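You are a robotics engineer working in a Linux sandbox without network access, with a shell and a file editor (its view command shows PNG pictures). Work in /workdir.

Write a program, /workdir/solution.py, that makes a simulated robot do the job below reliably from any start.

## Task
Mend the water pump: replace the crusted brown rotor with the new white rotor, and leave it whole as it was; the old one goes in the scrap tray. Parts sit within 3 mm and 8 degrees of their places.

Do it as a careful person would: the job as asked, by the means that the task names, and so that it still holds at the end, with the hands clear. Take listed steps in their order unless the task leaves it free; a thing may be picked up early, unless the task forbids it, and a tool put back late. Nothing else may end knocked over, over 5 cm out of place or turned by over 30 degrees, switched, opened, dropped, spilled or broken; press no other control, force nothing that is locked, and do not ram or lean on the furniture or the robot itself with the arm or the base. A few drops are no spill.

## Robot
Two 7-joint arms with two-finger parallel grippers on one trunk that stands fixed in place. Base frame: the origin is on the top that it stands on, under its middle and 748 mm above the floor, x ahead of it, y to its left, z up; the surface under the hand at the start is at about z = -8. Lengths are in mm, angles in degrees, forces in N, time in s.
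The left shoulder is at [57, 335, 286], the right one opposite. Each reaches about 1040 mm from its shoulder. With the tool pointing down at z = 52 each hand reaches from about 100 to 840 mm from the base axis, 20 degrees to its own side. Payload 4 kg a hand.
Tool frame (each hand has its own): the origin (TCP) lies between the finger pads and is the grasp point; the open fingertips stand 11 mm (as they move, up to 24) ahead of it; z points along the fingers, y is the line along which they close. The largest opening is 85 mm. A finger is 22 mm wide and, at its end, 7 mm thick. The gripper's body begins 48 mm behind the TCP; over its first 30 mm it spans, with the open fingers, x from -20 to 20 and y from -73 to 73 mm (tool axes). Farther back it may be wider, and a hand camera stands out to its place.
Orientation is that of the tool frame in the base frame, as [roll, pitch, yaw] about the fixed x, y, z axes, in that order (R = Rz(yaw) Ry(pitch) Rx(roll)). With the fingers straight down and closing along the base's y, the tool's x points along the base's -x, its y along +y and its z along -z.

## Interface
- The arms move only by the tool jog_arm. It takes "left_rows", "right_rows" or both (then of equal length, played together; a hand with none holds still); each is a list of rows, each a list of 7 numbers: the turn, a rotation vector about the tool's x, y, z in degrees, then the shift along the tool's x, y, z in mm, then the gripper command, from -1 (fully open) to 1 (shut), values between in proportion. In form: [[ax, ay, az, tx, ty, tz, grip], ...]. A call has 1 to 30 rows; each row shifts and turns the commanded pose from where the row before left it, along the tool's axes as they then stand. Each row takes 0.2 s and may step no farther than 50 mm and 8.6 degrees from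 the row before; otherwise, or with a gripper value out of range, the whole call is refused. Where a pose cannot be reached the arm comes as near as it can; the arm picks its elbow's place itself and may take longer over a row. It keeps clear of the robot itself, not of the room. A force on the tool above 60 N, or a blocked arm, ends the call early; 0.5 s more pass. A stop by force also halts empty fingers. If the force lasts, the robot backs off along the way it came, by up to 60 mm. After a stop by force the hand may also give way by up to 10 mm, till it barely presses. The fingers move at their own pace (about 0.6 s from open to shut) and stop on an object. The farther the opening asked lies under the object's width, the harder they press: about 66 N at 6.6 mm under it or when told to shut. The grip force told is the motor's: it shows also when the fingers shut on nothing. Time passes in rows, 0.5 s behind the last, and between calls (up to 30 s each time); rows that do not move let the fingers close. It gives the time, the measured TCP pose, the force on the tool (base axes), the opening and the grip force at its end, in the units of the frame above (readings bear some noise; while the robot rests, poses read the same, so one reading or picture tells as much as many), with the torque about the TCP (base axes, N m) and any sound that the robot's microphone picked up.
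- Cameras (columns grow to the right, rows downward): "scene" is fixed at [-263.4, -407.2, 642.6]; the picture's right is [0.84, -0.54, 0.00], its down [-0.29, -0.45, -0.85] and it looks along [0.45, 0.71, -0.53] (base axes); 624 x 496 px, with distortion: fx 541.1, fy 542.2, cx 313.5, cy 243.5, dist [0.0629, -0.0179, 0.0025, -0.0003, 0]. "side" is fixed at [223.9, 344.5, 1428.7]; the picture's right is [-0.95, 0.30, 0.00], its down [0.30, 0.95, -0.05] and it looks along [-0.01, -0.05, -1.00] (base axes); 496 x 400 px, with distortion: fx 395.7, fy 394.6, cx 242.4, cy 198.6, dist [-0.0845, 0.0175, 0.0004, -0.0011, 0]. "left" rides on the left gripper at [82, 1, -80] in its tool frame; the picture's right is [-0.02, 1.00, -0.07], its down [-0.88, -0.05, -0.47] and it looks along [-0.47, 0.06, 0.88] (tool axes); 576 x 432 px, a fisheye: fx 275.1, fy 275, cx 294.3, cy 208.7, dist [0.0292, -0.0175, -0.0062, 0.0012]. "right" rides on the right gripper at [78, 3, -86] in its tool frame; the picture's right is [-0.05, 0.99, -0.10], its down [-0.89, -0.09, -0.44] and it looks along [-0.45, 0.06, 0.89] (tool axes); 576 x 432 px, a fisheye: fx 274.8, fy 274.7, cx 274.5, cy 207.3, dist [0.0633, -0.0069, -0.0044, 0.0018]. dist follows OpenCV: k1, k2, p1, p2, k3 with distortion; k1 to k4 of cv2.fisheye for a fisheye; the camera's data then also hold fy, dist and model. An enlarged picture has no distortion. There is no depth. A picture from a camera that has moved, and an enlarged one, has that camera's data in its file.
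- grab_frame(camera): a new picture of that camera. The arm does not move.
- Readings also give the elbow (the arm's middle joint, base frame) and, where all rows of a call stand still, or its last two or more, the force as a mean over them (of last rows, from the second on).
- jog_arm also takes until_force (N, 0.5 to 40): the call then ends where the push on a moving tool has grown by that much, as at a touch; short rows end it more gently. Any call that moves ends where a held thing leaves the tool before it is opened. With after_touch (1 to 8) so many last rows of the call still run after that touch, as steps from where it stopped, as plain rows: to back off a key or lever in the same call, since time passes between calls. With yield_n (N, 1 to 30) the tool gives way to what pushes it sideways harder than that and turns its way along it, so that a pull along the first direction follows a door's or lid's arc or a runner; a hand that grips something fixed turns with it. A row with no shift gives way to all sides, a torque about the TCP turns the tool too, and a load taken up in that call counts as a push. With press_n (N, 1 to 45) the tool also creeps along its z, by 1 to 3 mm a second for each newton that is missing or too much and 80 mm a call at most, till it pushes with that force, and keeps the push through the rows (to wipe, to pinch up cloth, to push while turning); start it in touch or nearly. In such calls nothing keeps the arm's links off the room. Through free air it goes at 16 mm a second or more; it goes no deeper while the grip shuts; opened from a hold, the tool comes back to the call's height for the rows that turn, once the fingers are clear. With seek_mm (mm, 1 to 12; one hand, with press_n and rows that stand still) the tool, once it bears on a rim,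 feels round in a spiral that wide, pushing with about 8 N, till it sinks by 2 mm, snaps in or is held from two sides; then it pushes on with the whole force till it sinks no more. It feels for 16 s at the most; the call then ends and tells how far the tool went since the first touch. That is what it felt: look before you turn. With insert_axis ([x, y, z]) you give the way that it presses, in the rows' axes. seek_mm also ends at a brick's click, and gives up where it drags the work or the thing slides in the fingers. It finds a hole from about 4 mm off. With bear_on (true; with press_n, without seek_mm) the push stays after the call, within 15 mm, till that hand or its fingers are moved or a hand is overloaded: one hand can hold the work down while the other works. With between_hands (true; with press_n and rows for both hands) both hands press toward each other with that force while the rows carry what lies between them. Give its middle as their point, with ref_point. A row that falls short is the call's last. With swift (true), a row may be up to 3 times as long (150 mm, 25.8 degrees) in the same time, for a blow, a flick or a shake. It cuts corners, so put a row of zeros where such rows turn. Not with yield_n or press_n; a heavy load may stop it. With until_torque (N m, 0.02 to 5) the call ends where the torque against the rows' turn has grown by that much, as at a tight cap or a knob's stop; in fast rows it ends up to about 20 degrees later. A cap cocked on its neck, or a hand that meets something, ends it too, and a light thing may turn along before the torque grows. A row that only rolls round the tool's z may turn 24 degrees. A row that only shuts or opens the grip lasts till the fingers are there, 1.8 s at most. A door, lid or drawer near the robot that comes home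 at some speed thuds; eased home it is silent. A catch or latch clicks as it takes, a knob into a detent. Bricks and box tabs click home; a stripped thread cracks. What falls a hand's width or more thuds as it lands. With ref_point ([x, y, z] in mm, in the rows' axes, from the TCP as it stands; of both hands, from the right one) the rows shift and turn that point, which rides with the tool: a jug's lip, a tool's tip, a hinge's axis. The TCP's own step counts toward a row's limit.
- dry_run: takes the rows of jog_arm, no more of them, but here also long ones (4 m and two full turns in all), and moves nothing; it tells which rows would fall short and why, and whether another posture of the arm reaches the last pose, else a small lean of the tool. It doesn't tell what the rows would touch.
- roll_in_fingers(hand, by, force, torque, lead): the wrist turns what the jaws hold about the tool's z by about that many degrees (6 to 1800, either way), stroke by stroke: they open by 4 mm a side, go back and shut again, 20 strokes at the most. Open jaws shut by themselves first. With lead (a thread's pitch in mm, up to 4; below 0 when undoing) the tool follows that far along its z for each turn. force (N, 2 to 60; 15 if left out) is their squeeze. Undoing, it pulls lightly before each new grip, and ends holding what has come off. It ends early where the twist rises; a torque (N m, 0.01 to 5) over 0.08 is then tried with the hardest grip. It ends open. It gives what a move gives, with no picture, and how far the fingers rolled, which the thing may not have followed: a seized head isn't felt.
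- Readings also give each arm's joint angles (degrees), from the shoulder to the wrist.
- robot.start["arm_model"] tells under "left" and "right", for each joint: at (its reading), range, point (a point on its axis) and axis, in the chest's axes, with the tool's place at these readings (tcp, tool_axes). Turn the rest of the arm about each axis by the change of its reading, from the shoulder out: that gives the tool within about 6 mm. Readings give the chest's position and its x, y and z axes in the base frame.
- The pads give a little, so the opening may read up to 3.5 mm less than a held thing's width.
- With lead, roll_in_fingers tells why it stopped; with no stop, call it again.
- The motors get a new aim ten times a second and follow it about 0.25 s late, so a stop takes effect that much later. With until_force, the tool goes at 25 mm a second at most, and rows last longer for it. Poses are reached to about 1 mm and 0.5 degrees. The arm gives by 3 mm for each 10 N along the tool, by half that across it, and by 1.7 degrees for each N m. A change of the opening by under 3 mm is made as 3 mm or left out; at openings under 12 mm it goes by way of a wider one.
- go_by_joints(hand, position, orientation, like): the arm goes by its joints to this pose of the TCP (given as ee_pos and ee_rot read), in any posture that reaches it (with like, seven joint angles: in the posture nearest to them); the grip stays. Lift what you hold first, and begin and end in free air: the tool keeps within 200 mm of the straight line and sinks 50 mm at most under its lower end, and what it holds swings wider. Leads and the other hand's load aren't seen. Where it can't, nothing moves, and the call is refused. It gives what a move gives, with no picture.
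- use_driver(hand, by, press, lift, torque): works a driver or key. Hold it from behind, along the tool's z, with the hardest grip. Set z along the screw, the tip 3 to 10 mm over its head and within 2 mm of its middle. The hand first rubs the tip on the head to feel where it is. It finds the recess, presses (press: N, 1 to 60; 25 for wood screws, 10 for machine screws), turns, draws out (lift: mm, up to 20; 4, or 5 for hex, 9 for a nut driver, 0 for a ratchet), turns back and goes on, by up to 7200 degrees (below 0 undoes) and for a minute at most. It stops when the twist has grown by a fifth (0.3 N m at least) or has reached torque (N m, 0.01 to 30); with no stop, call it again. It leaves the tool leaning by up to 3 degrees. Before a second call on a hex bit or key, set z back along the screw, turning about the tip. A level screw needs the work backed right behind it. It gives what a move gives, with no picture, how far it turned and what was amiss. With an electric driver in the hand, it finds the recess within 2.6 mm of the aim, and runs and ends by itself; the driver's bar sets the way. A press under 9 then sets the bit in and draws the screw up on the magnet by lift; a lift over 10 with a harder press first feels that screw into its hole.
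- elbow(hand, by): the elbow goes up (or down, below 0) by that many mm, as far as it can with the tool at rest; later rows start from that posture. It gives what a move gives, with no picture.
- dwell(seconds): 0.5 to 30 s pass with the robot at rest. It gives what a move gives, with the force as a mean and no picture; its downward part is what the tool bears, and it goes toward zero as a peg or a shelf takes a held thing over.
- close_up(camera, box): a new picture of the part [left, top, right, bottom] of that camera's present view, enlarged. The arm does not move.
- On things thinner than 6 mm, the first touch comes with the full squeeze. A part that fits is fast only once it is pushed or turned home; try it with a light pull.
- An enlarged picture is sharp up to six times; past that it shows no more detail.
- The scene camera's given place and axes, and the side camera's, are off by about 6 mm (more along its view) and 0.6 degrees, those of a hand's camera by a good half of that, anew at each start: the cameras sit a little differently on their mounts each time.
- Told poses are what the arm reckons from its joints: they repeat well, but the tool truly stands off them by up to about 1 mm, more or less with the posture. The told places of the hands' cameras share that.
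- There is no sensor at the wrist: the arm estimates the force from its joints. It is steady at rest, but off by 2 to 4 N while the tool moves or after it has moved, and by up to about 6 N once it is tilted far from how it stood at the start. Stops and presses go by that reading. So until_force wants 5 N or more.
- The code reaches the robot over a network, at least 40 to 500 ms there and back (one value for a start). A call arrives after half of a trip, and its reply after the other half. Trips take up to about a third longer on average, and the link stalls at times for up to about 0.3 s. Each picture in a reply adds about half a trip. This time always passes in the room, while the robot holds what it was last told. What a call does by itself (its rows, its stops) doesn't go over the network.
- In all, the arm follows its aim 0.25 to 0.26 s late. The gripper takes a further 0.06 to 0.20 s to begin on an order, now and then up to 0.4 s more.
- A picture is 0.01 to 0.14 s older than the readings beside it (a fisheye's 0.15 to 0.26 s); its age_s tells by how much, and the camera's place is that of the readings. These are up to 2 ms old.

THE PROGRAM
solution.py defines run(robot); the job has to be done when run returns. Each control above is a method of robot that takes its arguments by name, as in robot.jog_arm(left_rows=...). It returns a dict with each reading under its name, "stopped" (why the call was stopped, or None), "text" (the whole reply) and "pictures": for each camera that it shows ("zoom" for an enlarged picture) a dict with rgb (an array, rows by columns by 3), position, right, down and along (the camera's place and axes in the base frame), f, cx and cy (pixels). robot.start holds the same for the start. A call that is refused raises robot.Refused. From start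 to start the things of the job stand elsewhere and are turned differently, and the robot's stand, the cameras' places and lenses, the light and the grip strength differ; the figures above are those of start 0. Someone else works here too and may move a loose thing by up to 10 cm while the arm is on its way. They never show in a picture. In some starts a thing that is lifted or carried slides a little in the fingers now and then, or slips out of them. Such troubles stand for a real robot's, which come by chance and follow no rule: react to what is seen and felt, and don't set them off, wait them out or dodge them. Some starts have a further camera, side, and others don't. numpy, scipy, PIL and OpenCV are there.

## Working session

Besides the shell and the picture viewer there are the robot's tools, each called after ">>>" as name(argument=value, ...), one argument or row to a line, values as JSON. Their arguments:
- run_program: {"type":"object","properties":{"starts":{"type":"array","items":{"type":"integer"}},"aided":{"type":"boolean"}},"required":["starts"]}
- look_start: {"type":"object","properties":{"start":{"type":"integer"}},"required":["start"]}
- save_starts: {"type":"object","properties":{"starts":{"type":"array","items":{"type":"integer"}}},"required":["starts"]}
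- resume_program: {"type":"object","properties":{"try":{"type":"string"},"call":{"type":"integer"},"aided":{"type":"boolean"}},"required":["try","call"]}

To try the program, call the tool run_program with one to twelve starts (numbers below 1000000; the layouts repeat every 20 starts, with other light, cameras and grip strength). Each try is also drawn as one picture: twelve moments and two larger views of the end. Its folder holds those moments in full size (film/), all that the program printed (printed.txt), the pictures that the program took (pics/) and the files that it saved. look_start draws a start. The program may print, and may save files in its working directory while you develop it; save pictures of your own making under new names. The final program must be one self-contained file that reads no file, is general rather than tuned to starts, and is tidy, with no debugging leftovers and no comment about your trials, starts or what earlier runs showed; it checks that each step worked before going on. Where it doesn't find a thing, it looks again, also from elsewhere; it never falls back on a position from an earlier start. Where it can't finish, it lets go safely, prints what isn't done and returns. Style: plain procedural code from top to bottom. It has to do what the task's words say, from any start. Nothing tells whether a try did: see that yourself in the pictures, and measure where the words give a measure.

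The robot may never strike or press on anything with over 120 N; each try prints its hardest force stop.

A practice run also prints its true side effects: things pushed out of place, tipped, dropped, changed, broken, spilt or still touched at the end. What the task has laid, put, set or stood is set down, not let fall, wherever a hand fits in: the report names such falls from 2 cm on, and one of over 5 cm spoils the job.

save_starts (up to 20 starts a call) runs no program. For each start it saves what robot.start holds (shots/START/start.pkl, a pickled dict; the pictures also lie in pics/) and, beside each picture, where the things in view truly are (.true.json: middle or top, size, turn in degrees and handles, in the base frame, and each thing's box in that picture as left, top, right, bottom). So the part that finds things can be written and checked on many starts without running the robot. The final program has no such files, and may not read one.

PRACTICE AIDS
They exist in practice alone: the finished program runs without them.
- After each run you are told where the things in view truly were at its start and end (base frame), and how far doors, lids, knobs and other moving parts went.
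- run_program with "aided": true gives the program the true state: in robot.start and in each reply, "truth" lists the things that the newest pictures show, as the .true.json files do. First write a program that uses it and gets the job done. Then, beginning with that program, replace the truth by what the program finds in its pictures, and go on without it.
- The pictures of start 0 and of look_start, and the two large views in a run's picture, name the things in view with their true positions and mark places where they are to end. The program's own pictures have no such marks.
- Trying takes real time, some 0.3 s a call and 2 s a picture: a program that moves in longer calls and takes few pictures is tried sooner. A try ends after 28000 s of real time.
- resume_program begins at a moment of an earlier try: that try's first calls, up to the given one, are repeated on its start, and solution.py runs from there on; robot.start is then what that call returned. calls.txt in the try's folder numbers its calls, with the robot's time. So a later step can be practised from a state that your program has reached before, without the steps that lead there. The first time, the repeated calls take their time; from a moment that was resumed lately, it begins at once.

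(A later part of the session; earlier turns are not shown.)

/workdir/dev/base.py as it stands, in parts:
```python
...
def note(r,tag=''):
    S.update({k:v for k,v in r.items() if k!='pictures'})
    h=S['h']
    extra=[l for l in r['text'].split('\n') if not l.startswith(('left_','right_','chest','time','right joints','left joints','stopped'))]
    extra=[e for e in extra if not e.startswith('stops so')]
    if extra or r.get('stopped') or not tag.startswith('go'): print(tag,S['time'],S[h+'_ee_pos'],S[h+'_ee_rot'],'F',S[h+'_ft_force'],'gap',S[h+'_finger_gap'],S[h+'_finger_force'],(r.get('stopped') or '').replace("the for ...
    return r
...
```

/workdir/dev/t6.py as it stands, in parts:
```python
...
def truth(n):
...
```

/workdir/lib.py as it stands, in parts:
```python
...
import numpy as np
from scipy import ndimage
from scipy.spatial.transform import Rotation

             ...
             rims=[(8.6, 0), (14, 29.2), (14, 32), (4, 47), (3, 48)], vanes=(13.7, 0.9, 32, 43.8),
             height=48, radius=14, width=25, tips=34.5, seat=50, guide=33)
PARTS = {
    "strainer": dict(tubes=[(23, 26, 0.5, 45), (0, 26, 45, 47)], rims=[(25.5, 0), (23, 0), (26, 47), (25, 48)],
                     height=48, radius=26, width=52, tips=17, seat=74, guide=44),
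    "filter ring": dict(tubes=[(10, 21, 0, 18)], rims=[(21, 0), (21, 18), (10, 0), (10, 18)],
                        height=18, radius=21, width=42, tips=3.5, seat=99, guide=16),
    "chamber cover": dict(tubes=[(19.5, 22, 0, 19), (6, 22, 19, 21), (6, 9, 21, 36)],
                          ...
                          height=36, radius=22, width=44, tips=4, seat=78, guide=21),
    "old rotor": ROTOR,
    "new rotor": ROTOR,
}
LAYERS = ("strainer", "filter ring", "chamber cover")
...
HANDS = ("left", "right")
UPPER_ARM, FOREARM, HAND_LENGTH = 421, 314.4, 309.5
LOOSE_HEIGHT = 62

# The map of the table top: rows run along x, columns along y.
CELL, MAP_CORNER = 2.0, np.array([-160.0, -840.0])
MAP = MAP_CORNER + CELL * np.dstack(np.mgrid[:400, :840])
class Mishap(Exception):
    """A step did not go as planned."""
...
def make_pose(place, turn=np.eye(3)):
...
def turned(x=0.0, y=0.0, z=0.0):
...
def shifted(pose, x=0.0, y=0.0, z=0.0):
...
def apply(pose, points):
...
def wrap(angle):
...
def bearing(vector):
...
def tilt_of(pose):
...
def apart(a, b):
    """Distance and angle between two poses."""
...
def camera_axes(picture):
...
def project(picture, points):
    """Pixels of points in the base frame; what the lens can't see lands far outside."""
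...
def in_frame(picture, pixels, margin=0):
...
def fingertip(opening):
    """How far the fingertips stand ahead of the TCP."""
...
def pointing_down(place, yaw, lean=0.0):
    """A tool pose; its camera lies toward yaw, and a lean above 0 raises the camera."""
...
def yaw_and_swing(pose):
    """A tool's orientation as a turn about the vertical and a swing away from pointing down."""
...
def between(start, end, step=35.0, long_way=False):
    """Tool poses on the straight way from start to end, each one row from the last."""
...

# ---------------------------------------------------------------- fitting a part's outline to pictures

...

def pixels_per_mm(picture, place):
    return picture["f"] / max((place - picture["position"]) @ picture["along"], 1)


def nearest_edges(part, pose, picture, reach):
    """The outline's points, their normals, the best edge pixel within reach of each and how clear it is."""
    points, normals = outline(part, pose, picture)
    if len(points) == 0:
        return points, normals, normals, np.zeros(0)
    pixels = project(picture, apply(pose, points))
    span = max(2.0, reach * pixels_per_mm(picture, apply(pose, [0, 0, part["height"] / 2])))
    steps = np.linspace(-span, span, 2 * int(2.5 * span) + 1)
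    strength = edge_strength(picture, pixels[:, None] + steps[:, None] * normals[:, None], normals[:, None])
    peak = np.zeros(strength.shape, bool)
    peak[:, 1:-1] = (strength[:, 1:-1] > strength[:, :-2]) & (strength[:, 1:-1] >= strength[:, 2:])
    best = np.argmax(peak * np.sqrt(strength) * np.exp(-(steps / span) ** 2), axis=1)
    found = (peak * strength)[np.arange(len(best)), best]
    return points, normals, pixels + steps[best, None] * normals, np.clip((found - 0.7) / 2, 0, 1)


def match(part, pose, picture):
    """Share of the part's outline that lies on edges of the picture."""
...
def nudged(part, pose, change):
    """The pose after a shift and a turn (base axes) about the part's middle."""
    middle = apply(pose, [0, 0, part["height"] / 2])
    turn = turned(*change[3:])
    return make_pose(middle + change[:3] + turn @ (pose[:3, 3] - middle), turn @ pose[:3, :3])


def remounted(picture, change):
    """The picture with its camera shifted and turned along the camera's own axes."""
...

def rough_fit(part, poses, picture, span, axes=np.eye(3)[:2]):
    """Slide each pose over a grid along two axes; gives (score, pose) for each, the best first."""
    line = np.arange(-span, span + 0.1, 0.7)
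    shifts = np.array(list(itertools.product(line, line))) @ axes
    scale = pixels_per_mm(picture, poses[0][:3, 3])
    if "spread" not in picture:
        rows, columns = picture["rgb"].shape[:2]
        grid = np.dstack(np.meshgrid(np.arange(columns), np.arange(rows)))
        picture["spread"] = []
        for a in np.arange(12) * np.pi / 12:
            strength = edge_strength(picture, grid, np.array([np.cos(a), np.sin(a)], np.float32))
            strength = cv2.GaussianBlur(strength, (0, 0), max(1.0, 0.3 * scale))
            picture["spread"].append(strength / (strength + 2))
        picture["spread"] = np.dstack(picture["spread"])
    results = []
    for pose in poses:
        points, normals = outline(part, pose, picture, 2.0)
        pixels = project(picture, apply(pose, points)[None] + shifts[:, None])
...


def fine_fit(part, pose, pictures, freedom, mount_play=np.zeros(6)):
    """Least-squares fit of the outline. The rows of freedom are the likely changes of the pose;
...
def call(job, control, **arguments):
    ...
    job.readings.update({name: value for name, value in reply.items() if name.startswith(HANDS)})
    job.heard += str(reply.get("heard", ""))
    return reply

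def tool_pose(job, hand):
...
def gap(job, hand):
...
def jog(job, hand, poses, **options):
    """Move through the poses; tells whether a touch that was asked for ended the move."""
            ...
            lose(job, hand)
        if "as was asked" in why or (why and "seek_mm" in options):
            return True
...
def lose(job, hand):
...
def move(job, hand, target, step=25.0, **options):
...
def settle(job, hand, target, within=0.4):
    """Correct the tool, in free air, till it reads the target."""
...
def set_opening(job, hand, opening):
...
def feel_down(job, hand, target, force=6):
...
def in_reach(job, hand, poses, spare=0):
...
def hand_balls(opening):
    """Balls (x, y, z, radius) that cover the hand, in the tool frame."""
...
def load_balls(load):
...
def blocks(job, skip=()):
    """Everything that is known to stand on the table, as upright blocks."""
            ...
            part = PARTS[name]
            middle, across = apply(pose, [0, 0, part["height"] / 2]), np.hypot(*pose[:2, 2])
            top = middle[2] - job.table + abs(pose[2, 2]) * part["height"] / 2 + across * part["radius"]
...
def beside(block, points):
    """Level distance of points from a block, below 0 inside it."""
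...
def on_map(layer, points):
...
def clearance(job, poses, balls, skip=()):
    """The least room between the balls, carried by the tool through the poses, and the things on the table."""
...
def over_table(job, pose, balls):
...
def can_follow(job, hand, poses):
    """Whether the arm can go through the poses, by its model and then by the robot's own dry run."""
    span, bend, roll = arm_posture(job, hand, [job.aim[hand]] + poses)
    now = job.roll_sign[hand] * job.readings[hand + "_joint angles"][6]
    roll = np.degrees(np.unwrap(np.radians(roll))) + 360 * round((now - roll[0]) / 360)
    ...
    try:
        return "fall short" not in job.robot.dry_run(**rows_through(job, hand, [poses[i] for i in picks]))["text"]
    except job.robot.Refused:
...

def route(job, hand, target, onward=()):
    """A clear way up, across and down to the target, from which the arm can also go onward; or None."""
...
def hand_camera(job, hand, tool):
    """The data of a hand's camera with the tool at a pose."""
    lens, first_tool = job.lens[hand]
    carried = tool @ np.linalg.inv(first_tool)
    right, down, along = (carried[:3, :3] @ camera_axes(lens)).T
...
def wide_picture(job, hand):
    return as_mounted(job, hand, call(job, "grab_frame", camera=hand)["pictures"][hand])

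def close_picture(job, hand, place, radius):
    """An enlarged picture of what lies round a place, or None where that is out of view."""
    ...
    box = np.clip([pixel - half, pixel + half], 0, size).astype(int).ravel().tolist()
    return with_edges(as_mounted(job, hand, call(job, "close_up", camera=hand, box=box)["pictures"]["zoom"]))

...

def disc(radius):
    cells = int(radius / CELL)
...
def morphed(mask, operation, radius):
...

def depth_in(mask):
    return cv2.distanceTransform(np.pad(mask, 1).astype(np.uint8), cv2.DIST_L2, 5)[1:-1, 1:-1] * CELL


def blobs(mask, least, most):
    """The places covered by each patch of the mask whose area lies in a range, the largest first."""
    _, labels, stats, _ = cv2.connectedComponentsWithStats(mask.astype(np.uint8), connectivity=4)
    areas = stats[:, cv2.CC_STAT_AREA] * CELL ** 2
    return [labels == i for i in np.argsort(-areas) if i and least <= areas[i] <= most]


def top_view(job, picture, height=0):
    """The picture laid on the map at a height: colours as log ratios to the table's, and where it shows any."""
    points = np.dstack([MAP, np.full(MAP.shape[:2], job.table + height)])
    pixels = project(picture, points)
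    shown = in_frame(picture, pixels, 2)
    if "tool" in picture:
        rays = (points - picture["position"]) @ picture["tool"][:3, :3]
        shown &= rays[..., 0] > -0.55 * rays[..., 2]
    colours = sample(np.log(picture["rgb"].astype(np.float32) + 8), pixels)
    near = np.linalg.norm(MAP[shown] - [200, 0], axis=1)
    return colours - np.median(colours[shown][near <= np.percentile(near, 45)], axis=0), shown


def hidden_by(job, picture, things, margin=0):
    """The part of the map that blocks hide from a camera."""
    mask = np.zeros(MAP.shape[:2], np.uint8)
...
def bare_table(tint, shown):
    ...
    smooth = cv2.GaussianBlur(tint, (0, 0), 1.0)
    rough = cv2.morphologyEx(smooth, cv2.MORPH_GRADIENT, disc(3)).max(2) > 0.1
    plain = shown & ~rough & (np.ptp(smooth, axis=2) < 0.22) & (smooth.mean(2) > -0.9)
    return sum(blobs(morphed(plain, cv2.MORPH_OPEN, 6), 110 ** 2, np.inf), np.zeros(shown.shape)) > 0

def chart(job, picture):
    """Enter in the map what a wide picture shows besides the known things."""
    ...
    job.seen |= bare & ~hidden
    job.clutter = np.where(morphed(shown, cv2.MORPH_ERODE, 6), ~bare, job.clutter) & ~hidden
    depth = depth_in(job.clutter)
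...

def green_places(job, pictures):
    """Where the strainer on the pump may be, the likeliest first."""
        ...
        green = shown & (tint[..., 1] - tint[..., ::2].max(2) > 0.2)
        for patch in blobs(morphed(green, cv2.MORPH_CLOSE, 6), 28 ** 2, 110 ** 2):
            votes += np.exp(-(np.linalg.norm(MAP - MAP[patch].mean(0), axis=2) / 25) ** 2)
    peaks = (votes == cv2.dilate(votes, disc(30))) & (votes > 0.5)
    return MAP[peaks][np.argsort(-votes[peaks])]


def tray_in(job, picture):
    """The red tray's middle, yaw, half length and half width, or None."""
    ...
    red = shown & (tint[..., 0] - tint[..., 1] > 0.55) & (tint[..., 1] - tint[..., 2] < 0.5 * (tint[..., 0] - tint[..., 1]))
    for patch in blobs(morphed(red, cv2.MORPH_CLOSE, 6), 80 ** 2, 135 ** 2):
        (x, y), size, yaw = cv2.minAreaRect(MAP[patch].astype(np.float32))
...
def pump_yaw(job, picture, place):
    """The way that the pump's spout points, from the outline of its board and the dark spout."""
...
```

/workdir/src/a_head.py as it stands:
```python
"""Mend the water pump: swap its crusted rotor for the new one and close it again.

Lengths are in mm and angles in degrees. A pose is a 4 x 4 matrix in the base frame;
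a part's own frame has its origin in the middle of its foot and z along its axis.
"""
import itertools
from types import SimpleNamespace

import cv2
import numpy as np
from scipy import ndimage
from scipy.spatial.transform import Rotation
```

View /workdir/pics/m.png

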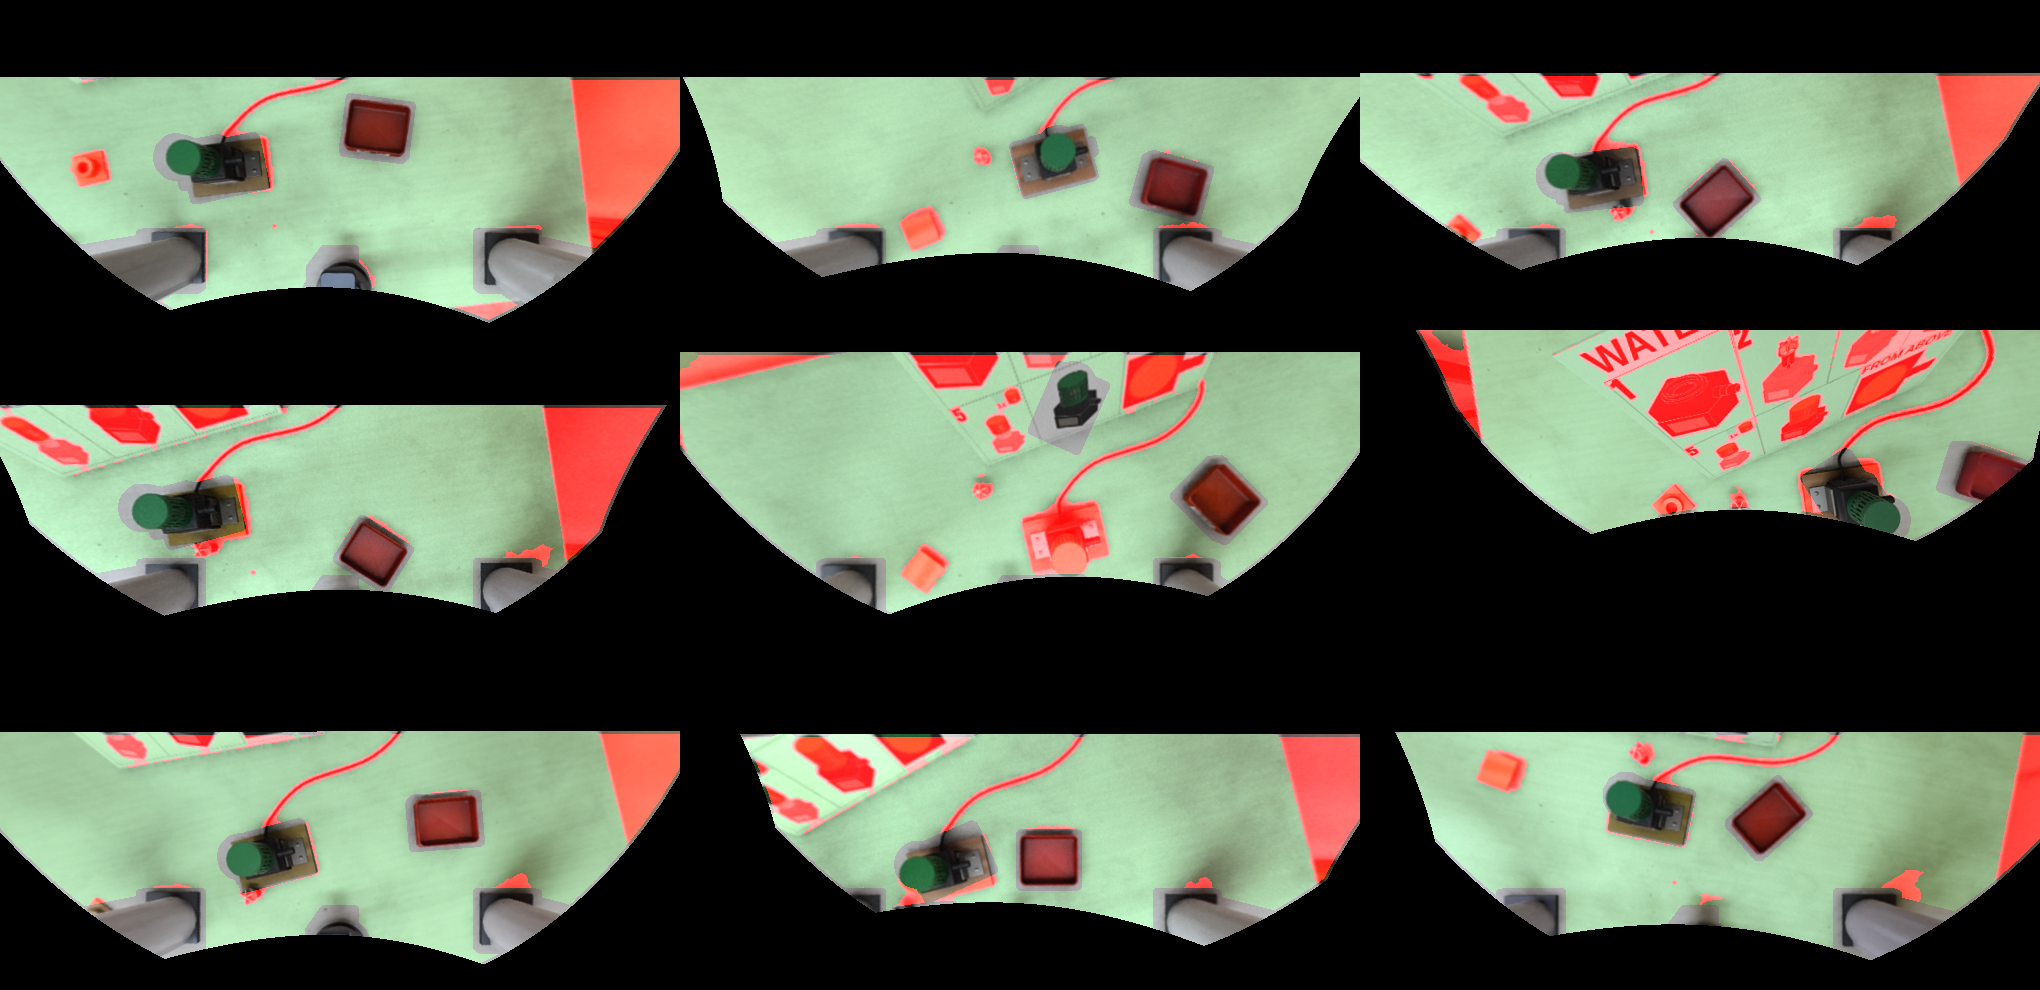

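```bash
cd /workdir; python - <<'E'
import re
def sub(f,a,b,n=1):
    s=open(f).read(); assert a in s,(f,a); open(f,'w').write(s.replace(a,b,n))
sub('src/a_head.py','from scipy import ndimage\n','from scipy.optimize import least_squares\n')
# parts
sub('src/b_parts.py','width=25, tips=34.5,','width=25, tips=34.5, hold=39,')
sub('src/b_parts.py','tips=17,','tips=17, hold=30,')
sub('src/b_parts.py','tips=3.5,','tips=3.5, hold=10,')
sub('src/b_parts.py','tips=4,','tips=4, hold=11,')
# fit: no mount play
s=open('src/d_fit.py').read()
s=s[:s.index('def fine_fit')]+'''def fine_fit(part, pose, picture, freedom):
    """Least-squares fit of the outline; the rows of freedom are the pose's likely changes. Gives (match, pose)."""
    scale, free, x = pixels_per_mm(picture, pose[:3, 3]), np.eye(len(freedom)), np.zeros(len(freedom))
    for reach in (2.0, 1.5, 1.2, 0.9, 0.7, 0.5, 0.5):
        points, normals, found, clear = nearest_edges(part, nudged(part, pose, x @ freedom), picture, reach)
        miss, *tried = (((project(picture, apply(nudged(part, pose, at @ freedom), points)) - found) * normals).sum(1)
                        / scale for at in (x, *(x + 0.01 * free)))
        slopes = (np.array(tried) - miss) / 0.01
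        change = np.zeros(len(free))
        for _ in range(5):
            weighted = slopes * clear / (1 + ((miss + change @ slopes) / (0.3 * reach)) ** 2) ** 2 / 0.3 ** 2
            change = -np.linalg.solve(weighted @ slopes.T + free, weighted @ miss + x)
        x = x + change
    pose = nudged(part, pose, x @ freedom)
    return match(part, pose, picture), pose


def best_fit(part, poses, picture, span, freedom, axes=np.eye(3)[:2]):
    """The best (match, pose) near any of the poses."""
    if picture is None:
        return 0, poses[0]
    starts = rough_fit(part, poses, picture, span, axes)[:3 + len(poses) // 12]
    return max((fine_fit(part, pose, picture, freedom) for _, pose in starts), key=lambda fit: fit[0])


'''
s=s.replace('def rough_fit(part, poses, picture, span, axes=np.eye(3)[:2]):','def rough_fit(part, poses, picture, span, axes):')
s=s.replace('middle = apply(pose, [0, 0, part["height"] / 2])\n    turn','middle = middle_of(part, pose)\n    turn').replace('pixels_per_mm(picture, apply(pose, [0, 0, part["height"] / 2]))','pixels_per_mm(picture, middle_of(part, pose))')
s=s.replace('def pixels_per_mm','def middle_of(part, pose):\n    return apply(pose, [0, 0, part["height"] / 2])\n\n\ndef pixels_per_mm')
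open('src/d_fit.py','w').write(s)

s=open('src/e_motion.py').read()
s=s[:s.index('def route(')]+'''def ways(job, hand, target):
    """Clear ways up, across and down to the target."""
    start, base = job.aim[hand], job.shoulder[hand][:2]
    balls = np.vstack([hand_balls(gap(job, hand)), load_balls(job.held.get(hand))])
    lowest = max(pose[2, 3] + max(0, LOOSE_HEIGHT - over_table(job, pose, balls)) for pose in (start, target))
    sides = [pose[:2, 3] - base for pose in (start, target)]
    outward = sum(side / np.linalg.norm(side) for side in sides)
    middle = (start[:2, 3] + target[:2, 3]) / 2
    vias = [middle, base + 330 * outward / np.linalg.norm(outward), middle + [90, 0], np.array([280, 0.15 * base[1]])]
    wanted = min(15, clearance(job, [start, target], balls) - 1)
    for via, long_way in itertools.product(vias, (False, True)):
        for height in lowest + np.array([0, 30, 60, 100, 160]):
            up, down = (shifted(pose, z=height - pose[2, 3]) for pose in (start, target))
            across = between(up, down, long_way=long_way)
            if via is not middle:
                turning = make_pose([*via, height], across[(len(across) - 1) // 2][:3, :3])
                across = between(up, turning) + between(turning, down)
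            way = between(start, up) + across + between(down, target)
            if clearance(job, way, balls) >= wanted:
                yield way
                break


def follow(job, hand, target, onward=()):
    """Go to the target by a way from which the arm can also go onward; tells whether there was one."""
    tail = [pose for a, b in zip([target, *onward], onward) for pose in between(a, b)]
    for way in ways(job, hand, target):
        if can_follow(job, hand, way + tail):
            jog(job, hand, way + [target])
            settle(job, hand, target, 2.5)
            return True
    log("no way", hand, target) #DBG
    return False


def arm_bearing(job, hand, place):
    return bearing(place[:2] - job.shoulder[hand][:2])


def draw_in(job, hand):
    """Bring a hand that hangs high toward its shoulder, with the elbow up."""
    way, sign = arm_bearing(job, hand, job.aim[hand][:, 3]), job.roll_sign[hand]
    roll = np.clip(sign * job.readings[hand + "_joint angles"][6], -125, 125)
    pose = pointing_down([*(job.shoulder[hand] + 310 * turned(z=way)[:, 0])[:2], HIGH], way + roll)
    try:
        call(job, "go_by_joints", hand=hand, position=pose[:3, 3].tolist(),
             orientation=Rotation.from_matrix(pose[:3, :3]).as_euler("xyz", degrees=True).tolist(),
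             like=np.array([sign * way, 0, 0, 95, 0, 85, sign * roll]).tolist())
        job.aim[hand] = tool_pose(job, hand)
    except job.robot.Refused:
        log("go_by_joints refused") #DBG
        follow(job, hand, pose)
    job.drawn_in.add(hand)


def from_arm(job, hand, target, place):
    """Level distance of a place from the arm when that reaches to the target."""
    base = job.shoulder[hand][:2]
    return np.linalg.norm(base + np.outer(np.linspace(0, 1, 20), target[:2, 3] - base) - place[:2], axis=1).min()


def beyond_table(job, pose):
    """How far the hand stands out over what isn't known to be open table."""
    return on_map(job.beyond, apply(pose, hand_balls(85)[:, :3])).max()


def make_room(job, hand, target):
    """Take the other hand aside if it is near where this one is going."""
    idle = other(hand)
    if from_arm(job, hand, target, job.aim[idle][:, 3]) > 250:
        return
    if idle not in job.drawn_in:
        draw_in(job, idle)
    now, base = job.aim[idle], job.shoulder[idle]
    roll = np.copysign(100, job.roll_sign[idle] * job.readings[idle + "_joint angles"][6])
    poses = [pointing_down([*(base + out * turned(z=way)[:, 0])[:2], HIGH], way + roll)
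             for out in (270, 340, 410) for way in range(-100, 101, 10)]
    poses.sort(key=lambda pose: max(0, 340 - from_arm(job, hand, target, pose[:, 3]))
               + 2 * beyond_table(job, pose) + 0.1 * apart(now, pose)[0])
    if apart(now, poses[0])[0] > 30:
        any(follow(job, idle, pose) for pose in poses[:4])


def travel(job, hand, target, onward=()):
    if hand not in job.drawn_in:
        draw_in(job, hand)
    make_room(job, hand, target)
    return follow(job, hand, target, onward)


def other(hand):
    return HANDS[1 - HANDS.index(hand)]


'''
s=s.replace('''    job.heard += str(reply.get("heard", ""))\n''','''    log_call(job, control, arguments, reply) #DBG\n''')
s=s.replace('middle, across = apply(pose, [0, 0, part["height"] / 2]), np','middle, across = middle_of(part, pose), np')
open('src/e_motion.py','w').write(s)
sub('src/b_parts.py','LOOSE_HEIGHT = 62\n','LOOSE_HEIGHT, HIGH = 30, 365\n')

s=open('src/g_map.py').read()
a=s.index('def disc'); b=s.index('def blobs')
s=s[:a]+'''def depth_in(mask):
    return cv2.distanceTransform(mask.astype(np.uint8), cv2.DIST_L2, 5).clip(0, 1000) * CELL


def grown(mask, radius):
    return depth_in(~mask) <= radius


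def opened(mask, radius):
    return grown(depth_in(mask) > radius, radius)


def closed(mask, radius):
    return depth_in(grown(mask, radius)) > radius


def peaks(layer, least, spacing):
    """Places where a layer of the map is highest, the highest first."""
    layer = layer.astype(float)
    while layer.max() > least:
        place = MAP[np.unravel_index(np.argmax(layer), layer.shape)]
        layer[np.linalg.norm(MAP - place, axis=2) < spacing] = least
        yield place


'''+s[b:]
s=s.replace('cv2.MORPH_GRADIENT, disc(3)).max(2) > 0.1','cv2.MORPH_GRADIENT, np.ones((3, 3))).max(2) > 0.11')
s=s.replace('morphed(plain, cv2.MORPH_OPEN, 6)','opened(plain, 6)').replace('morphed(green, cv2.MORPH_CLOSE, 6)','closed(green, 6)').replace('morphed(red, cv2.MORPH_CLOSE, 6)','closed(red, 6)')
a=s.index('    job.clutter = np.where'); b=s.index('def green_places')
s=s[:a]+'''    shown = depth_in(shown) > 8
    job.charted |= shown
    job.clutter = np.where(shown, ~bare, job.clutter) & ~hidden
    bulky = sum(blobs(closed(opened(job.clutter, 10), 30), 90 ** 2, np.inf), np.zeros(shown.shape)) > 0
    job.beyond = depth_in(grown(bulky, 20) | ~job.charted)
    depth = depth_in(job.clutter)
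    job.relief = np.where(job.beyond > 0, np.minimum(1.4 * job.beyond, 290), np.where(depth > 5, depth.clip(0, 18), -200))
    return job.clutter & shown & ~bulky


'''+s[b:]
s=s.replace('''    peaks = (votes == cv2.dilate(votes, disc(30))) & (votes > 0.5)
    return MAP[peaks][np.argsort(-votes[peaks])]
''','''    return list(peaks(np.tanh(votes) * np.exp(-MAP[..., 0].clip(250) / 250), 0.1, 50))
''')
open('src/g_map.py','w').write(s)
E
cat > src/h_find.py <<'E'
# ---------------------------------------------------------------- finding things

def view_poses(job, hand, place, height, yaw):
    """Tool poses from which the hand's camera sees a place, the handiest first."""
    offsets = [np.zeros(2)] + [out * turned(z=way)[:2, 0] for out in (60, 130, 220) for way in range(0, 360, 45)]
    choices = itertools.product(offsets, range(-180, 180, 30))
    for offset, turn in sorted(choices, key=lambda choice: np.linalg.norm(choice[0]) + 0.9 * abs(choice[1])):
        pose = pointing_down(place + [*offset, height], yaw + turn)
        camera = hand_camera(job, hand, pose)
        ray = (place - camera["position"]) @ pose[:3, :3]
        if (in_reach(job, hand, [pose], 25) and ray[0] > -0.52 * ray[2] and in_frame(camera, project(camera, place), 60)
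                and beyond_table(job, pose) < 45 and clearance(job, [pose], hand_balls(85)) > 12):
            yield pose


def look_at(job, hand, place, height, yaw=None):
    """Take a hand to where its camera sees a place; tells whether it could."""
    if yaw is None:
        yaw = yaw_and_swing(job.aim[hand])[0]
    poses = view_poses(job, hand, np.array(place, float), height, yaw)
    return any(travel(job, hand, pose) for pose in itertools.islice(poses, 5))


def roam(job, near):
    """Take a camera over a place, then round it and over the rest of the table; yields the hand that is there."""
    around = [near + 110 * turned(z=way)[:2, 0] for way in (180, 90, -90, 0)]
    farther = sorted(LOOKOUTS, key=lambda place: np.linalg.norm(near - place))
    for place in [near, *around, *farther]:
        hands = [hand for hand in (job.main, other(job.main)) if hand not in job.held]
        hands.sort(key=lambda hand: np.linalg.norm(job.shoulder[hand][:2] - place) > 720)
        for hand in hands:
            if look_at(job, hand, [*place, job.table], 310):
                yield hand
                break


def spun(name, pose):
    """The pose at the turns about the part's axis that look different."""
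    spins = (0, 10, -10, 20, -20, 30) if "vanes" in PARTS[name] else (0,)
    return [pose @ make_pose(0, turned(z=spin)) for spin in spins]


def freedom(name, pose, level=5, height=0.05, tilt=0.05):
    spin = 6 if "vanes" in PARTS[name] else 0
    return np.vstack([np.diag([level, level, height, tilt, tilt, 6 * np.hypot(*pose[:2, 2])]),
                      [0, 0, 0, *(spin * pose[:3, 2])]])


def sight(job, hand, name, pose, span, play):
    """Fit a part near a pose to a new picture, with some play in its height. Gives (match, pose)."""
    part = PARTS[name]
    picture = close_picture(job, hand, middle_of(part, pose), np.hypot(part["radius"], part["height"] / 2) + span + 3)
    starts = [shifted(start, z=z) for start in spun(name, pose) for z in ((0, -play, play) if play > 1 else (0,))]
    fit = best_fit(visible(job, name), starts, picture, span, freedom(name, pose, height=play))
    log_fit(job, "sight", name, picture, fit, pose) #DBG
    return fit


def visible(job, name):
    """The part without the edges that the pump hides while the part is in it."""
    part = PARTS[name]
    if name in job.fitted and "vanes" in part:
        return dict(part, tubes=part["tubes"][1:], rims=part["rims"][2:])
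    return part


def calibrate(job, hand, name, pose):
    """Find how the hand's camera sits on its bracket, from several views of a part at a known height."""
    part, views = PARTS[name], []
    place, way = middle_of(part, pose), arm_bearing(job, hand, pose[:, 3])
    turn = np.copysign(100, wrap(yaw_and_swing(job.aim[hand])[0] - way))
    for height, aside, yaw in ((90, 0, way + turn), (170, 70, way), (90, 0, way - turn), (90, 0, way)):
        if look_at(job, hand, place + aside * turned(z=way + 180)[:, 0], height, yaw):
            score, seen = sight(job, hand, name, pose, 10, 3)
            if score > FOUND:
                views.append((hand_camera(job, hand, tool_pose(job, hand)), middle_of(part, seen)))
    if len(views) < 2:
        raise Mishap(f"the {name} isn't where it seemed to be")

    def misses(x):
        errors = [x[:6] / [3, 3, 4, 0.4, 0.4, 0.4]]
        for camera, seen in views:
            true = remounted(camera, x[:6])
            errors.append(((place + [*x[6:], 0] - true["position"]) @ camera_axes(true)
                           - (seen - camera["position"]) @ camera_axes(camera)) / 0.4)
        return np.concatenate(errors)

    x = least_squares(misses, np.zeros(8), loss="soft_l1").x
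    log("calibrated", hand, x, misses(x)[6:] * 0.4) #DBG
    job.mount[hand] = x[:6]
    return shifted(pose, *x[6:])


def touch_top(job, hand, pose):
    """The height of the strainer's top, by a light touch with shut fingers."""
    top = pointing_down(apply(pose, [0, 0, PARTS["strainer"]["height"] + fingertip(12)]), yaw_and_swing(job.aim[hand])[0])
    set_opening(job, hand, 12)
    touched = travel(job, hand, shifted(top, z=18)) and move(job, hand, shifted(top, z=-14), 1.2, until_force=6)
    height = tool_pose(job, hand)[2, 3] - fingertip(12)
    move(job, hand, shifted(job.aim[hand], z=40))
    set_opening(job, hand, 85)
    if not touched:
        raise Mishap("the pump isn't where it seemed to be")
    return height


def find_pump(job):
    """Find the pump by its green strainer, and with it the table's height."""
    seat = PARTS["strainer"]["seat"]
    fixed = [picture for camera, picture in job.robot.start["pictures"].items() if camera not in HANDS]
    for hand in itertools.chain([job.main], roam(job, np.array(LOOKOUTS[0]))):
        picture = wide_picture(job, hand)
        job.pump, job.tray = None, tray_in(job, picture) or job.tray
        for place in green_places(job, fixed + [picture])[:2]:
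            score, pose = sight(job, hand, "strainer", make_pose([*place, job.table + seat]), 28, 1)
            if score > FOUND:
                job.pump = make_pose(pose[:3, 3], turned(z=pump_yaw(job, picture, pose[:2, 3])))
                break
        chart(job, picture)
        if job.pump is not None:
            break
    else:
        raise Mishap("the pump is nowhere to be seen")
    job.main = min(HANDS, key=lambda hand: abs(np.linalg.norm((job.shoulder[hand] - pose[:3, 3])[:2]) - 500))
    for height in (260, 130):
        if not look_at(job, job.main, pose[:3, 3], height):
            raise Mishap("the pump is out of reach")
        score, pose = sight(job, job.main, "strainer", pose, 15, 5)
        if score < FOUND:
            raise Mishap("the pump isn't where it seemed to be")
    job.table = touch_top(job, job.main, pose) - seat - PARTS["strainer"]["height"]
    place = calibrate(job, job.main, "strainer", make_pose([*pose[:2, 3], job.table + seat]))[:2, 3]
    look_at(job, job.main, [*place, job.table], 310)
    picture = wide_picture(job, job.main)
    job.pump = make_pose([*place, job.table], turned(z=pump_yaw(job, picture, place)))
    chart(job, picture)
    log("pump", job.pump, "table", job.table) #DBG


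def find_tray(job):
    near = job.pump[:2, 3] if job.tray is None else np.array(job.tray[:2])
    for hand in roam(job, near):
        picture = wide_picture(job, hand)
        tray = tray_in(job, picture)
        job.tray = tray or job.tray
        chart(job, picture)
        if tray:
            log("tray", tray) #DBG
            return
    raise Mishap("the scrap tray is nowhere to be seen")


def resting(job, name, place, turn):
    """The pose of a part that rests on the table with its middle over a place."""
    part = PARTS[name]
    low = min(z * turn[2, 2] - radius * np.hypot(*turn[:2, 2]) for radius, z in part["rims"])
    return make_pose([*(place - turn[:2, 2] * part["height"] / 2), job.table - low], turn)


def identify(job, hand, name, spot):
    """Fit a part to what the camera sees in front of a spot of the table. Gives (match, pose)."""
    part, eye = PARTS[name], hand_camera(job, hand, tool_pose(job, hand))["position"]
    place = spot + (eye[:2] - spot) * 0.5 * part["height"] / (eye[2] - job.table)
    picture = close_picture(job, hand, np.array([*place, job.table + part["height"] / 2]), 58)
    pose = resting(job, name, place, np.eye(3))
    fit = best_fit(part, spun(name, pose), picture, 22, freedom(name, pose, height=0.5))
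    log_fit(job, "identify", name, picture, fit, pose) #DBG
    return fit


def find_part(job, name):
    """Search the table for a loose part."""
    job.loose.pop(name, None)
    near = job.last_seen.get(name, job.pump[:2, 3])
    for hand in roam(job, near):
        picture = wide_picture(job, hand)
        depth = depth_in(chart(job, picture))
        spots = sorted(peaks(depth, 9, 45), key=lambda spot: abs(on_map(depth, spot) - PARTS[name]["radius"] - 3))
        log_map(job, picture, spots) #DBG
        for spot in spots[:4]:
            score, pose = identify(job, hand, name, spot)
            if score > FOUND:
                job.loose[name], job.last_seen[name] = pose, pose[:2, 3]
                chart(job, picture)
                return
    raise Mishap(f"the {name} is nowhere to be seen")


E
cat > src/i_task.py <<'E'
# ---------------------------------------------------------------- taking and putting parts

def whereabouts(job, name):
    return shifted(job.pump, z=PARTS[name]["seat"]) if name in job.fitted else job.loose[name]


def awkwardness(job, hand, tool, balls, skip):
    """A cost for working at a tool pose: little room, a long turn of the wrist, a lean."""
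    room = clearance(job, [shifted(tool, z=z) for z in (0, 20, 40, 60)], balls, skip)
    if room < 0.5 or not in_reach(job, hand, [tool, shifted(tool, z=70)], 4):
        return np.inf
    yaw, swing = yaw_and_swing(tool)
    return 12 * max(0, 12 - room) + abs(wrap(yaw - arm_bearing(job, hand, job.pump[:, 3]))) / 2 + np.linalg.norm(swing)


def handiest(job, hand, tools, balls, skip=()):
    costs = [awkwardness(job, hand, tool, balls, skip) for tool in tools]
    return [tools[i] for i in np.argsort(costs)[:6] if costs[i] < np.inf]


def grips(job, hand, name, pose, leans):
    """Tool poses in which the hand can grip a part, the handiest first."""
    part = PARTS[name]
    if "vanes" in part:
        yaws = bearing(pose[:, 0]) + np.arange(0, 360, 60)
    else:
        yaws = arm_bearing(job, hand, job.pump[:, 3]) + np.arange(0, 360, 20)
    pads = make_pose([0, 0, part["hold"] - part["tips"] - fingertip(part["width"])])
    tools = [pointing_down(apply(pose, [0, 0, part["hold"]]), yaw, lean) @ pads for yaw in yaws for lean in leans]
    skip = ("pump", *job.fitted) if name in job.fitted else (name,)
    return handiest(job, hand, tools, hand_balls(part["width"] + SPARE), skip)


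def look_again(job, hand, name, pose, span):
    """A part's exact pose, close to where it was."""
    score, found = sight(job, hand, name, pose, span, 0.05)
    if score < FOUND:
        job.loose.pop(name, None)
        raise Mishap(f"the {name} isn't where it was")
    if name in job.loose:
        job.loose[name] = found
    return found


def grasp(job, hand, name, leans=(0,)):
    """Close a hand on a part; tells whether the hand could get at it."""
    part, pose = PARTS[name], whereabouts(job, name)
    if not job.mount[hand].any() and grips(job, hand, name, pose, leans):
        pose = calibrate(job, hand, name, job.loose.pop(name))
        job.loose[name] = pose
    for _ in range(3):
        tool = next((tool for tool in grips(job, hand, name, pose, leans)
                     if travel(job, hand, shifted(tool, z=55), [tool])), None)
        if tool is None:
            return False
        set_opening(job, hand, part["width"] + SPARE)
        grip, before, pose = np.linalg.inv(pose) @ tool, pose, look_again(job, hand, name, pose, 12)
        if np.all(np.array(apart(before, pose)) < [4, 10]):
            break
    settle(job, hand, shifted(pose @ grip, z=55), 1)
    if move(job, hand, pose @ grip, 5, until_force=9):
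        raise Mishap(f"the fingers met something on their way to the {name}")
    jog(job, hand, [job.aim[hand]])
    pose = look_again(job, hand, name, pose, 4)
    settle(job, hand, pose @ grip)
    set_opening(job, hand, part["width"] - 12)
    if abs(gap(job, hand) - part["width"]) > 4:
        set_opening(job, hand, part["width"] + SPARE)
        raise Mishap(f"the fingers missed the {name}")
    if name in job.fitted:
        job.seats[part["seat"]] = pose[:3, 3], yaw_and_swing(job.aim[hand])[0]
        job.fitted.remove(name)
    job.loose.pop(name, None)
    job.held[hand] = name, np.linalg.inv(tool_pose(job, hand)) @ pose
    move(job, hand, shifted(job.aim[hand], z=16), 2.5)
    move(job, hand, shifted(job.aim[hand], z=part["guide"]), 8)
    return True


def check_load(job, hand):
    """See how the held part sits in the fingers now."""
    name, load = job.held[hand]
    part, tool = PARTS[name], tool_pose(job, hand)
    if gap(job, hand) < part["width"] - 9:
        lose(job, hand)
    pose, (x, y, z) = tool @ load, tool[:3, :3].T
    picture = close_picture(job, hand, middle_of(part, pose), np.hypot(part["radius"], part["height"] / 2) + 10)
    score, found = best_fit(part, [pose], picture, 2, freedom(name, pose))
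    log_fit(job, "load", name, picture, (score, found), pose) #DBG
    starts = [nudged(part, pose, np.r_[0, 0, 0, tip * y]) for tip in range(-24, 25, 4)]
    slid_score, slid = best_fit(part, starts, picture, 12, freedom(name, pose, height=5, tilt=5), np.array([x, z]))
    log_fit(job, "slid", name, picture, (slid_score, slid), pose) #DBG
    if slid_score > score + 0.06 and np.any(np.array(apart(slid, found)) > [1, 1.5]):
        score, found = slid_score, slid
    if score > FOUND:
        job.held[hand] = name, np.linalg.inv(tool) @ found
    return score > FOUND


def placing(job, hand, foot, yaw):
    """The tool pose, at a yaw, that stands the held part upright on a place."""
    tool = np.linalg.inv(job.held[hand][1])
    return make_pose(foot, turned(z=yaw - yaw_and_swing(tool)[0])) @ tool


def let_go(job, hand):
    """Open the fingers; gives the pose in which the part is left."""
    name, load = job.held.pop(hand)
    pose = tool_pose(job, hand) @ load
    job.last_seen[name] = pose[:2, 3]
    set_opening(job, hand, PARTS[name]["width"] + SPARE)
    return pose


def stand_on(job, hand, foot):
    """Stand the held part on a place and leave it; tells whether the hand could get there."""
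    name = job.held[hand][0]
    way = arm_bearing(job, hand, job.pump[:, 3])
    tools = [placing(job, hand, foot, way + turn) for turn in range(0, 360, 20)]
    tools = handiest(job, hand, tools, hand_balls(PARTS[name]["width"] + SPARE))
    tool = next((tool for tool in tools if travel(job, hand, shifted(tool, z=35), [tool])), None)
    if tool is None:
        return False
    check_load(job, hand)
    tool = placing(job, hand, foot, yaw_and_swing(tool)[0])
    move(job, hand, shifted(tool, z=35))
    touched = move(job, hand, shifted(tool, z=7), 5, until_force=9) or feel_down(job, hand, shifted(tool, z=-6))
    if not touched or tool_pose(job, hand)[2, 3] > tool[2, 3] + 4:
        raise Mishap(f"the {name} found no footing")
    pose = let_go(job, hand)
    job.loose[name] = make_pose([*pose[:2, 3], foot[2]], turned(z=bearing(pose[:, 0])))
    move(job, hand, shifted(job.aim[hand], z=55), 15)
    return True


def free_spots(job, hands):
    """Places with plenty of bare table round them that the hands can reach, the best first."""
    room = depth_in(job.seen & ~job.clutter & (job.beyond == 0))
    for block in blocks(job):
        room = np.minimum(room, beside(block, MAP) - 0.1 * min(block[6], 400))
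    worth = room.clip(0, 75) - 0.1 * np.linalg.norm(MAP - job.pump[:2, 3], axis=2)
    for hand in hands:
        worth -= 0.5 * (abs(np.linalg.norm(MAP - job.shoulder[hand][:2], axis=2) - 470) - 120).clip(0)
    return itertools.islice(peaks(np.where(room > 36, worth, -999), -999, 40), 8)


def park(job, hand, hands):
    """Stand the held part on a free spot where the hands can take it."""
    if not any(stand_on(job, hand, [*spot, job.table]) for spot in free_spots(job, hands)):
        raise Mishap(f"there is no room for the {job.held[hand][0]}")


def fetch(job, hand, name):
    """Get a part upright into a hand, gripped straight from above."""
    if job.held.get(other(hand)):
        park(job, other(hand), HANDS)
    for _ in range(4):
        if hand in job.held:
            return
        if name not in job.fitted and name not in job.loose:
            find_part(job, name)
        if grasp(job, hand, name):
            return
        helper = next((helper for leans in ((0,), (12, -12, 24, -24)) for helper in (hand, other(hand))
                       if name in job.loose and grasp(job, helper, name, leans)), None)
        if helper is None:
            break
        park(job, helper, {hand, helper})
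    raise Mishap(f"no hand can get at the {name}")


# ---------------------------------------------------------------- the steps of the job

def take_off(job, name):
    if name in job.fitted:
        fetch(job, job.main, name)
    if job.main in job.held:
        park(job, job.main, [job.main])
    if name not in job.loose:
        find_part(job, name)


def scrap(job, name):
    """Stand the old rotor in the tray."""
    if not job.held:
        find_tray(job)
    foot = np.array([*job.tray[:2], job.table + TRAY_FLOOR])
    tool = pointing_down(foot + [0, 0, 57], 0)
    hand = job.main if in_reach(job, job.main, [tool], 10) else other(job.main)
    if name in job.fitted:
        fetch(job, job.main, name)
    fetch(job, hand, name)
    if not stand_on(job, hand, foot):
        raise Mishap("the scrap tray is out of reach")
    look_again(job, hand, name, job.loose[name], 6)


def fit(job, name):
    """Put a part into its seat in the pump and push it home."""
    hand, part = job.main, PARTS[name]
    foot, yaw = job.seats[part["seat"]]
    fetch(job, hand, name)
    tool = placing(job, hand, foot, yaw)
    if not travel(job, hand, shifted(tool, z=part["guide"] + 20), [tool]):
        raise Mishap("the pump is out of reach")
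    check_load(job, hand)
    tool = placing(job, hand, foot, yaw)
    settle(job, hand, shifted(tool, z=part["guide"] + 4), 0.3)
    feel_down(job, hand, shifted(tool, z=-3), 8)
    log("high", tool_pose(job, hand)[:3, 3] - tool[:3, 3]) #DBG
    if tool_pose(job, hand)[2, 3] > tool[2, 3] + 7:
        raise Mishap(f"the {name} doesn't go in")
    feel_down(job, hand, shifted(job.aim[hand], z=-22), 38)
    log("pressed", tool_pose(job, hand)[:3, 3] - tool[:3, 3]) #DBG
    pose = let_go(job, hand)
    job.fitted.insert(0, name)
    settle(job, hand, tool)
    sight(job, hand, name, make_pose(foot, turned(z=bearing(pose[:, 0]))), 4, 0.05)
    move(job, hand, shifted(job.aim[hand], z=55), 15)


def attempt(job, step, *arguments):
    """Do a step, and again from where things then stand if it goes wrong."""
    for tries_left in range(5, -1, -1):
        try:
            log("STEP", step.__name__, *arguments) #DBG
            return step(job, *arguments)
        except Mishap:
            log_mishap() #DBG
            if not tries_left:
                raise
            for hand in HANDS:
                if job.aim[hand][2, 3] < 170:
                    move(job, hand, shifted(job.aim[hand], z=55), 10)


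E
cat > src/y_begin.py <<'E'
def begin(robot):
    """All that the program keeps in mind while it works."""
    nowhere = np.zeros(MAP.shape[:2], bool)
    job = SimpleNamespace(robot=robot, readings=dict(robot.start), aim={}, opening={}, lens={}, mount={}, shoulder={},
                          roll_sign={}, drawn_in=set(), held={}, loose={}, last_seen={}, seats={}, pump=None,
                          tray=None, fitted=[*LAYERS, "old rotor"], table=-8.0, charted=nowhere.copy(),
                          seen=nowhere.copy(), clutter=nowhere.copy())
    chest = make_pose(robot.start["chest position"], np.array(robot.start["chest axes"]).T)
    for hand in HANDS:
        arm = robot.start["arm_model"][hand]
        job.aim[hand], job.opening[hand], job.mount[hand] = tool_pose(job, hand), 85, np.zeros(6)
        job.shoulder[hand] = apply(chest, [*arm["point"][0][:2], arm["point"][1][2]])
        job.roll_sign[hand] = -np.sign(np.dot(arm["axis"][6], arm["tool_axes"][2]))
    job.main = min(HANDS, key=lambda hand: abs(job.aim[hand][1, 3]))
    for hand in (other(job.main), job.main):
        job.lens[hand] = wide_picture(job, hand)
        chart(job, job.lens[hand])
    return job


def run(robot):
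    job = begin(robot)
    try:
        draw_in(job, job.main)
        attempt(job, find_pump)
        attempt(job, find_part, "new rotor")
        attempt(job, find_tray)
        for name in LAYERS:
            attempt(job, take_off, name)
        attempt(job, scrap, "old rotor")
        for name in ("new rotor", *LAYERS[::-1]):
            attempt(job, fit, name)
    except Mishap as why:
        print("Not done:", why)
    log_end(job) #DBG
E
sed -i 's/    lens, first_tool = job.lens\[hand\]/    lens = job.lens[hand]/; s/np.linalg.inv(first_tool)/np.linalg.inv(lens["tool"])/' src/f_pics.py
cat > dev/dbg.py <<'E'


# ================= development logging
import sys, pickle, time as _time, os
_D = SimpleNamespace(n=0, k=0, f=None, mishaps=[], t=0, truth={}, heard=[])
def _fmt(a):
    if isinstance(a, np.ndarray) and a.shape == (4, 4):
        down = a[2, 2] < -0.3
        return "<%.1f %.1f %.1f y%.0f t%.1f>" % (*a[:3, 3], bearing(a[:, 0]), tilt_of(a))
    if isinstance(a, (np.ndarray, tuple, list)):
        try: return "[" + " ".join("%.1f" % v for v in np.ravel(a)) + "]"
        except Exception: return str(a)
    if isinstance(a, float): return "%.2f" % a
    return str(a)
def log(*a):
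    if _D.f is None: _D.f = open("log.txt", "w")
    _D.f.write("%d " % _D.n + " ".join(_fmt(x) for x in a) + "\n"); _D.f.flush()
def log_call(job, control, arguments, r):
    _D.n += 1; _D.t = r.get("time", _D.t)
    for t in r.get("truth", []) if r.get("pictures") else []: _D.truth[t["name"]] = (_D.n, t)
    if control in ("grab_frame", "close_up"): return
    if control == "dry_run":
        if "fall short" in r["text"]: log("  .dry", r["text"][:260].replace("\n", " "))
        return
    h = arguments.get("hand") or ("left" if "left_rows" in arguments else "right")
    heard = [l for l in r["text"].split("\n") if l.startswith("heard")]
    if heard: _D.heard.append("%d:%s" % (_D.n, heard[0][7:30]))
    why = (r.get("stopped") or "")
    log("  .", control[:3], h[0], "t%.0f" % _D.t, len(arguments.get(h + "_rows", [])), tool_pose(job, h), "F", r[h + "_ft_force"], "g%.1f" % gap(job, h),
        "q", " ".join("%.0f" % q for q in r[h + "_joint angles"]), "UF" if "as was asked" in why else why[:200], *heard)
_TN = {"new rotor": "new white rotor", "old rotor": "crusted brown rotor"}
def log_fit(job, tag, name, picture, fit, guess):
    _D.k += 1
    n, t = _D.truth.get(_TN.get(name, name), (0, None))
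    log("fit%d" % _D.k, tag, name, float(fit[0]), fit[1], "d", fit[1][:3, 3] - guess[:3, 3], *(["TRUE", t["centre"], t["yaw"], t["tilt"]] if t and n == _D.n else []))
    if picture is not None:
        p = {k: v for k, v in picture.items() if k not in ("slope", "spread", "rgb")}
        pickle.dump((_D.n, tag, name, name in job.fitted, p, fit, guess, job.table), open("f%03d.pkl" % _D.k, "wb"))
def log_map(job, picture, spots):
    tint, shown = top_view(job, picture); im = np.clip(np.exp(tint) * 170, 0, 255).astype(np.uint8) * shown[..., None]
    im[job.seen, 1] = np.maximum(70, np.minimum(255, im[job.seen, 1] * 1.25)); im[job.clutter, 0] = 255; im[job.beyond > 0, 2] = 200
    for i, s in enumerate(spots): cv2.putText(im, str(i), tuple(int(v) for v in ((s - MAP_CORNER) / CELL)[::-1]), 0, 0.5, (0, 0, 255), 1)
    cv2.imwrite("map%03d.png" % _D.n, im[::-1, ::-1, ::-1]); log("spots", *spots[:6])
def log_mishap():
    e = sys.exc_info()[1]; log("MISHAP", e); _D.mishaps.append("%d:%s" % (_D.n, str(e)[:50]))
def log_end(job):
    print("calls", _D.n, "t", _D.t, "heard", *_D.heard, "| mishaps", *_D.mishaps[:8])
E
python - <<'E'
s=open('/workdir/src/e_motion.py').read()
s=s.replace('job.robot.dry_run(**rows_through','call(job, "dry_run", **rows_through')
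open('/workdir/src/e_motion.py','w').write(s)
E
cat > build.sh <<'E'
#!/bin/bash
cd /workdir; cat src/*.py dev/dbg.py > lib.py
if [ "$1" = final ]; then cat src/*.py | grep -v '#DBG' > solution.py; else cp lib.py solution.py; fi
python -c "import ast;ast.parse(open('/workdir/solution.py').read())"; python -m pyflakes solution.py 2>/dev/null | head
E
./build.sh; wc -l solution.py
```

```text
1261 solution.py
```

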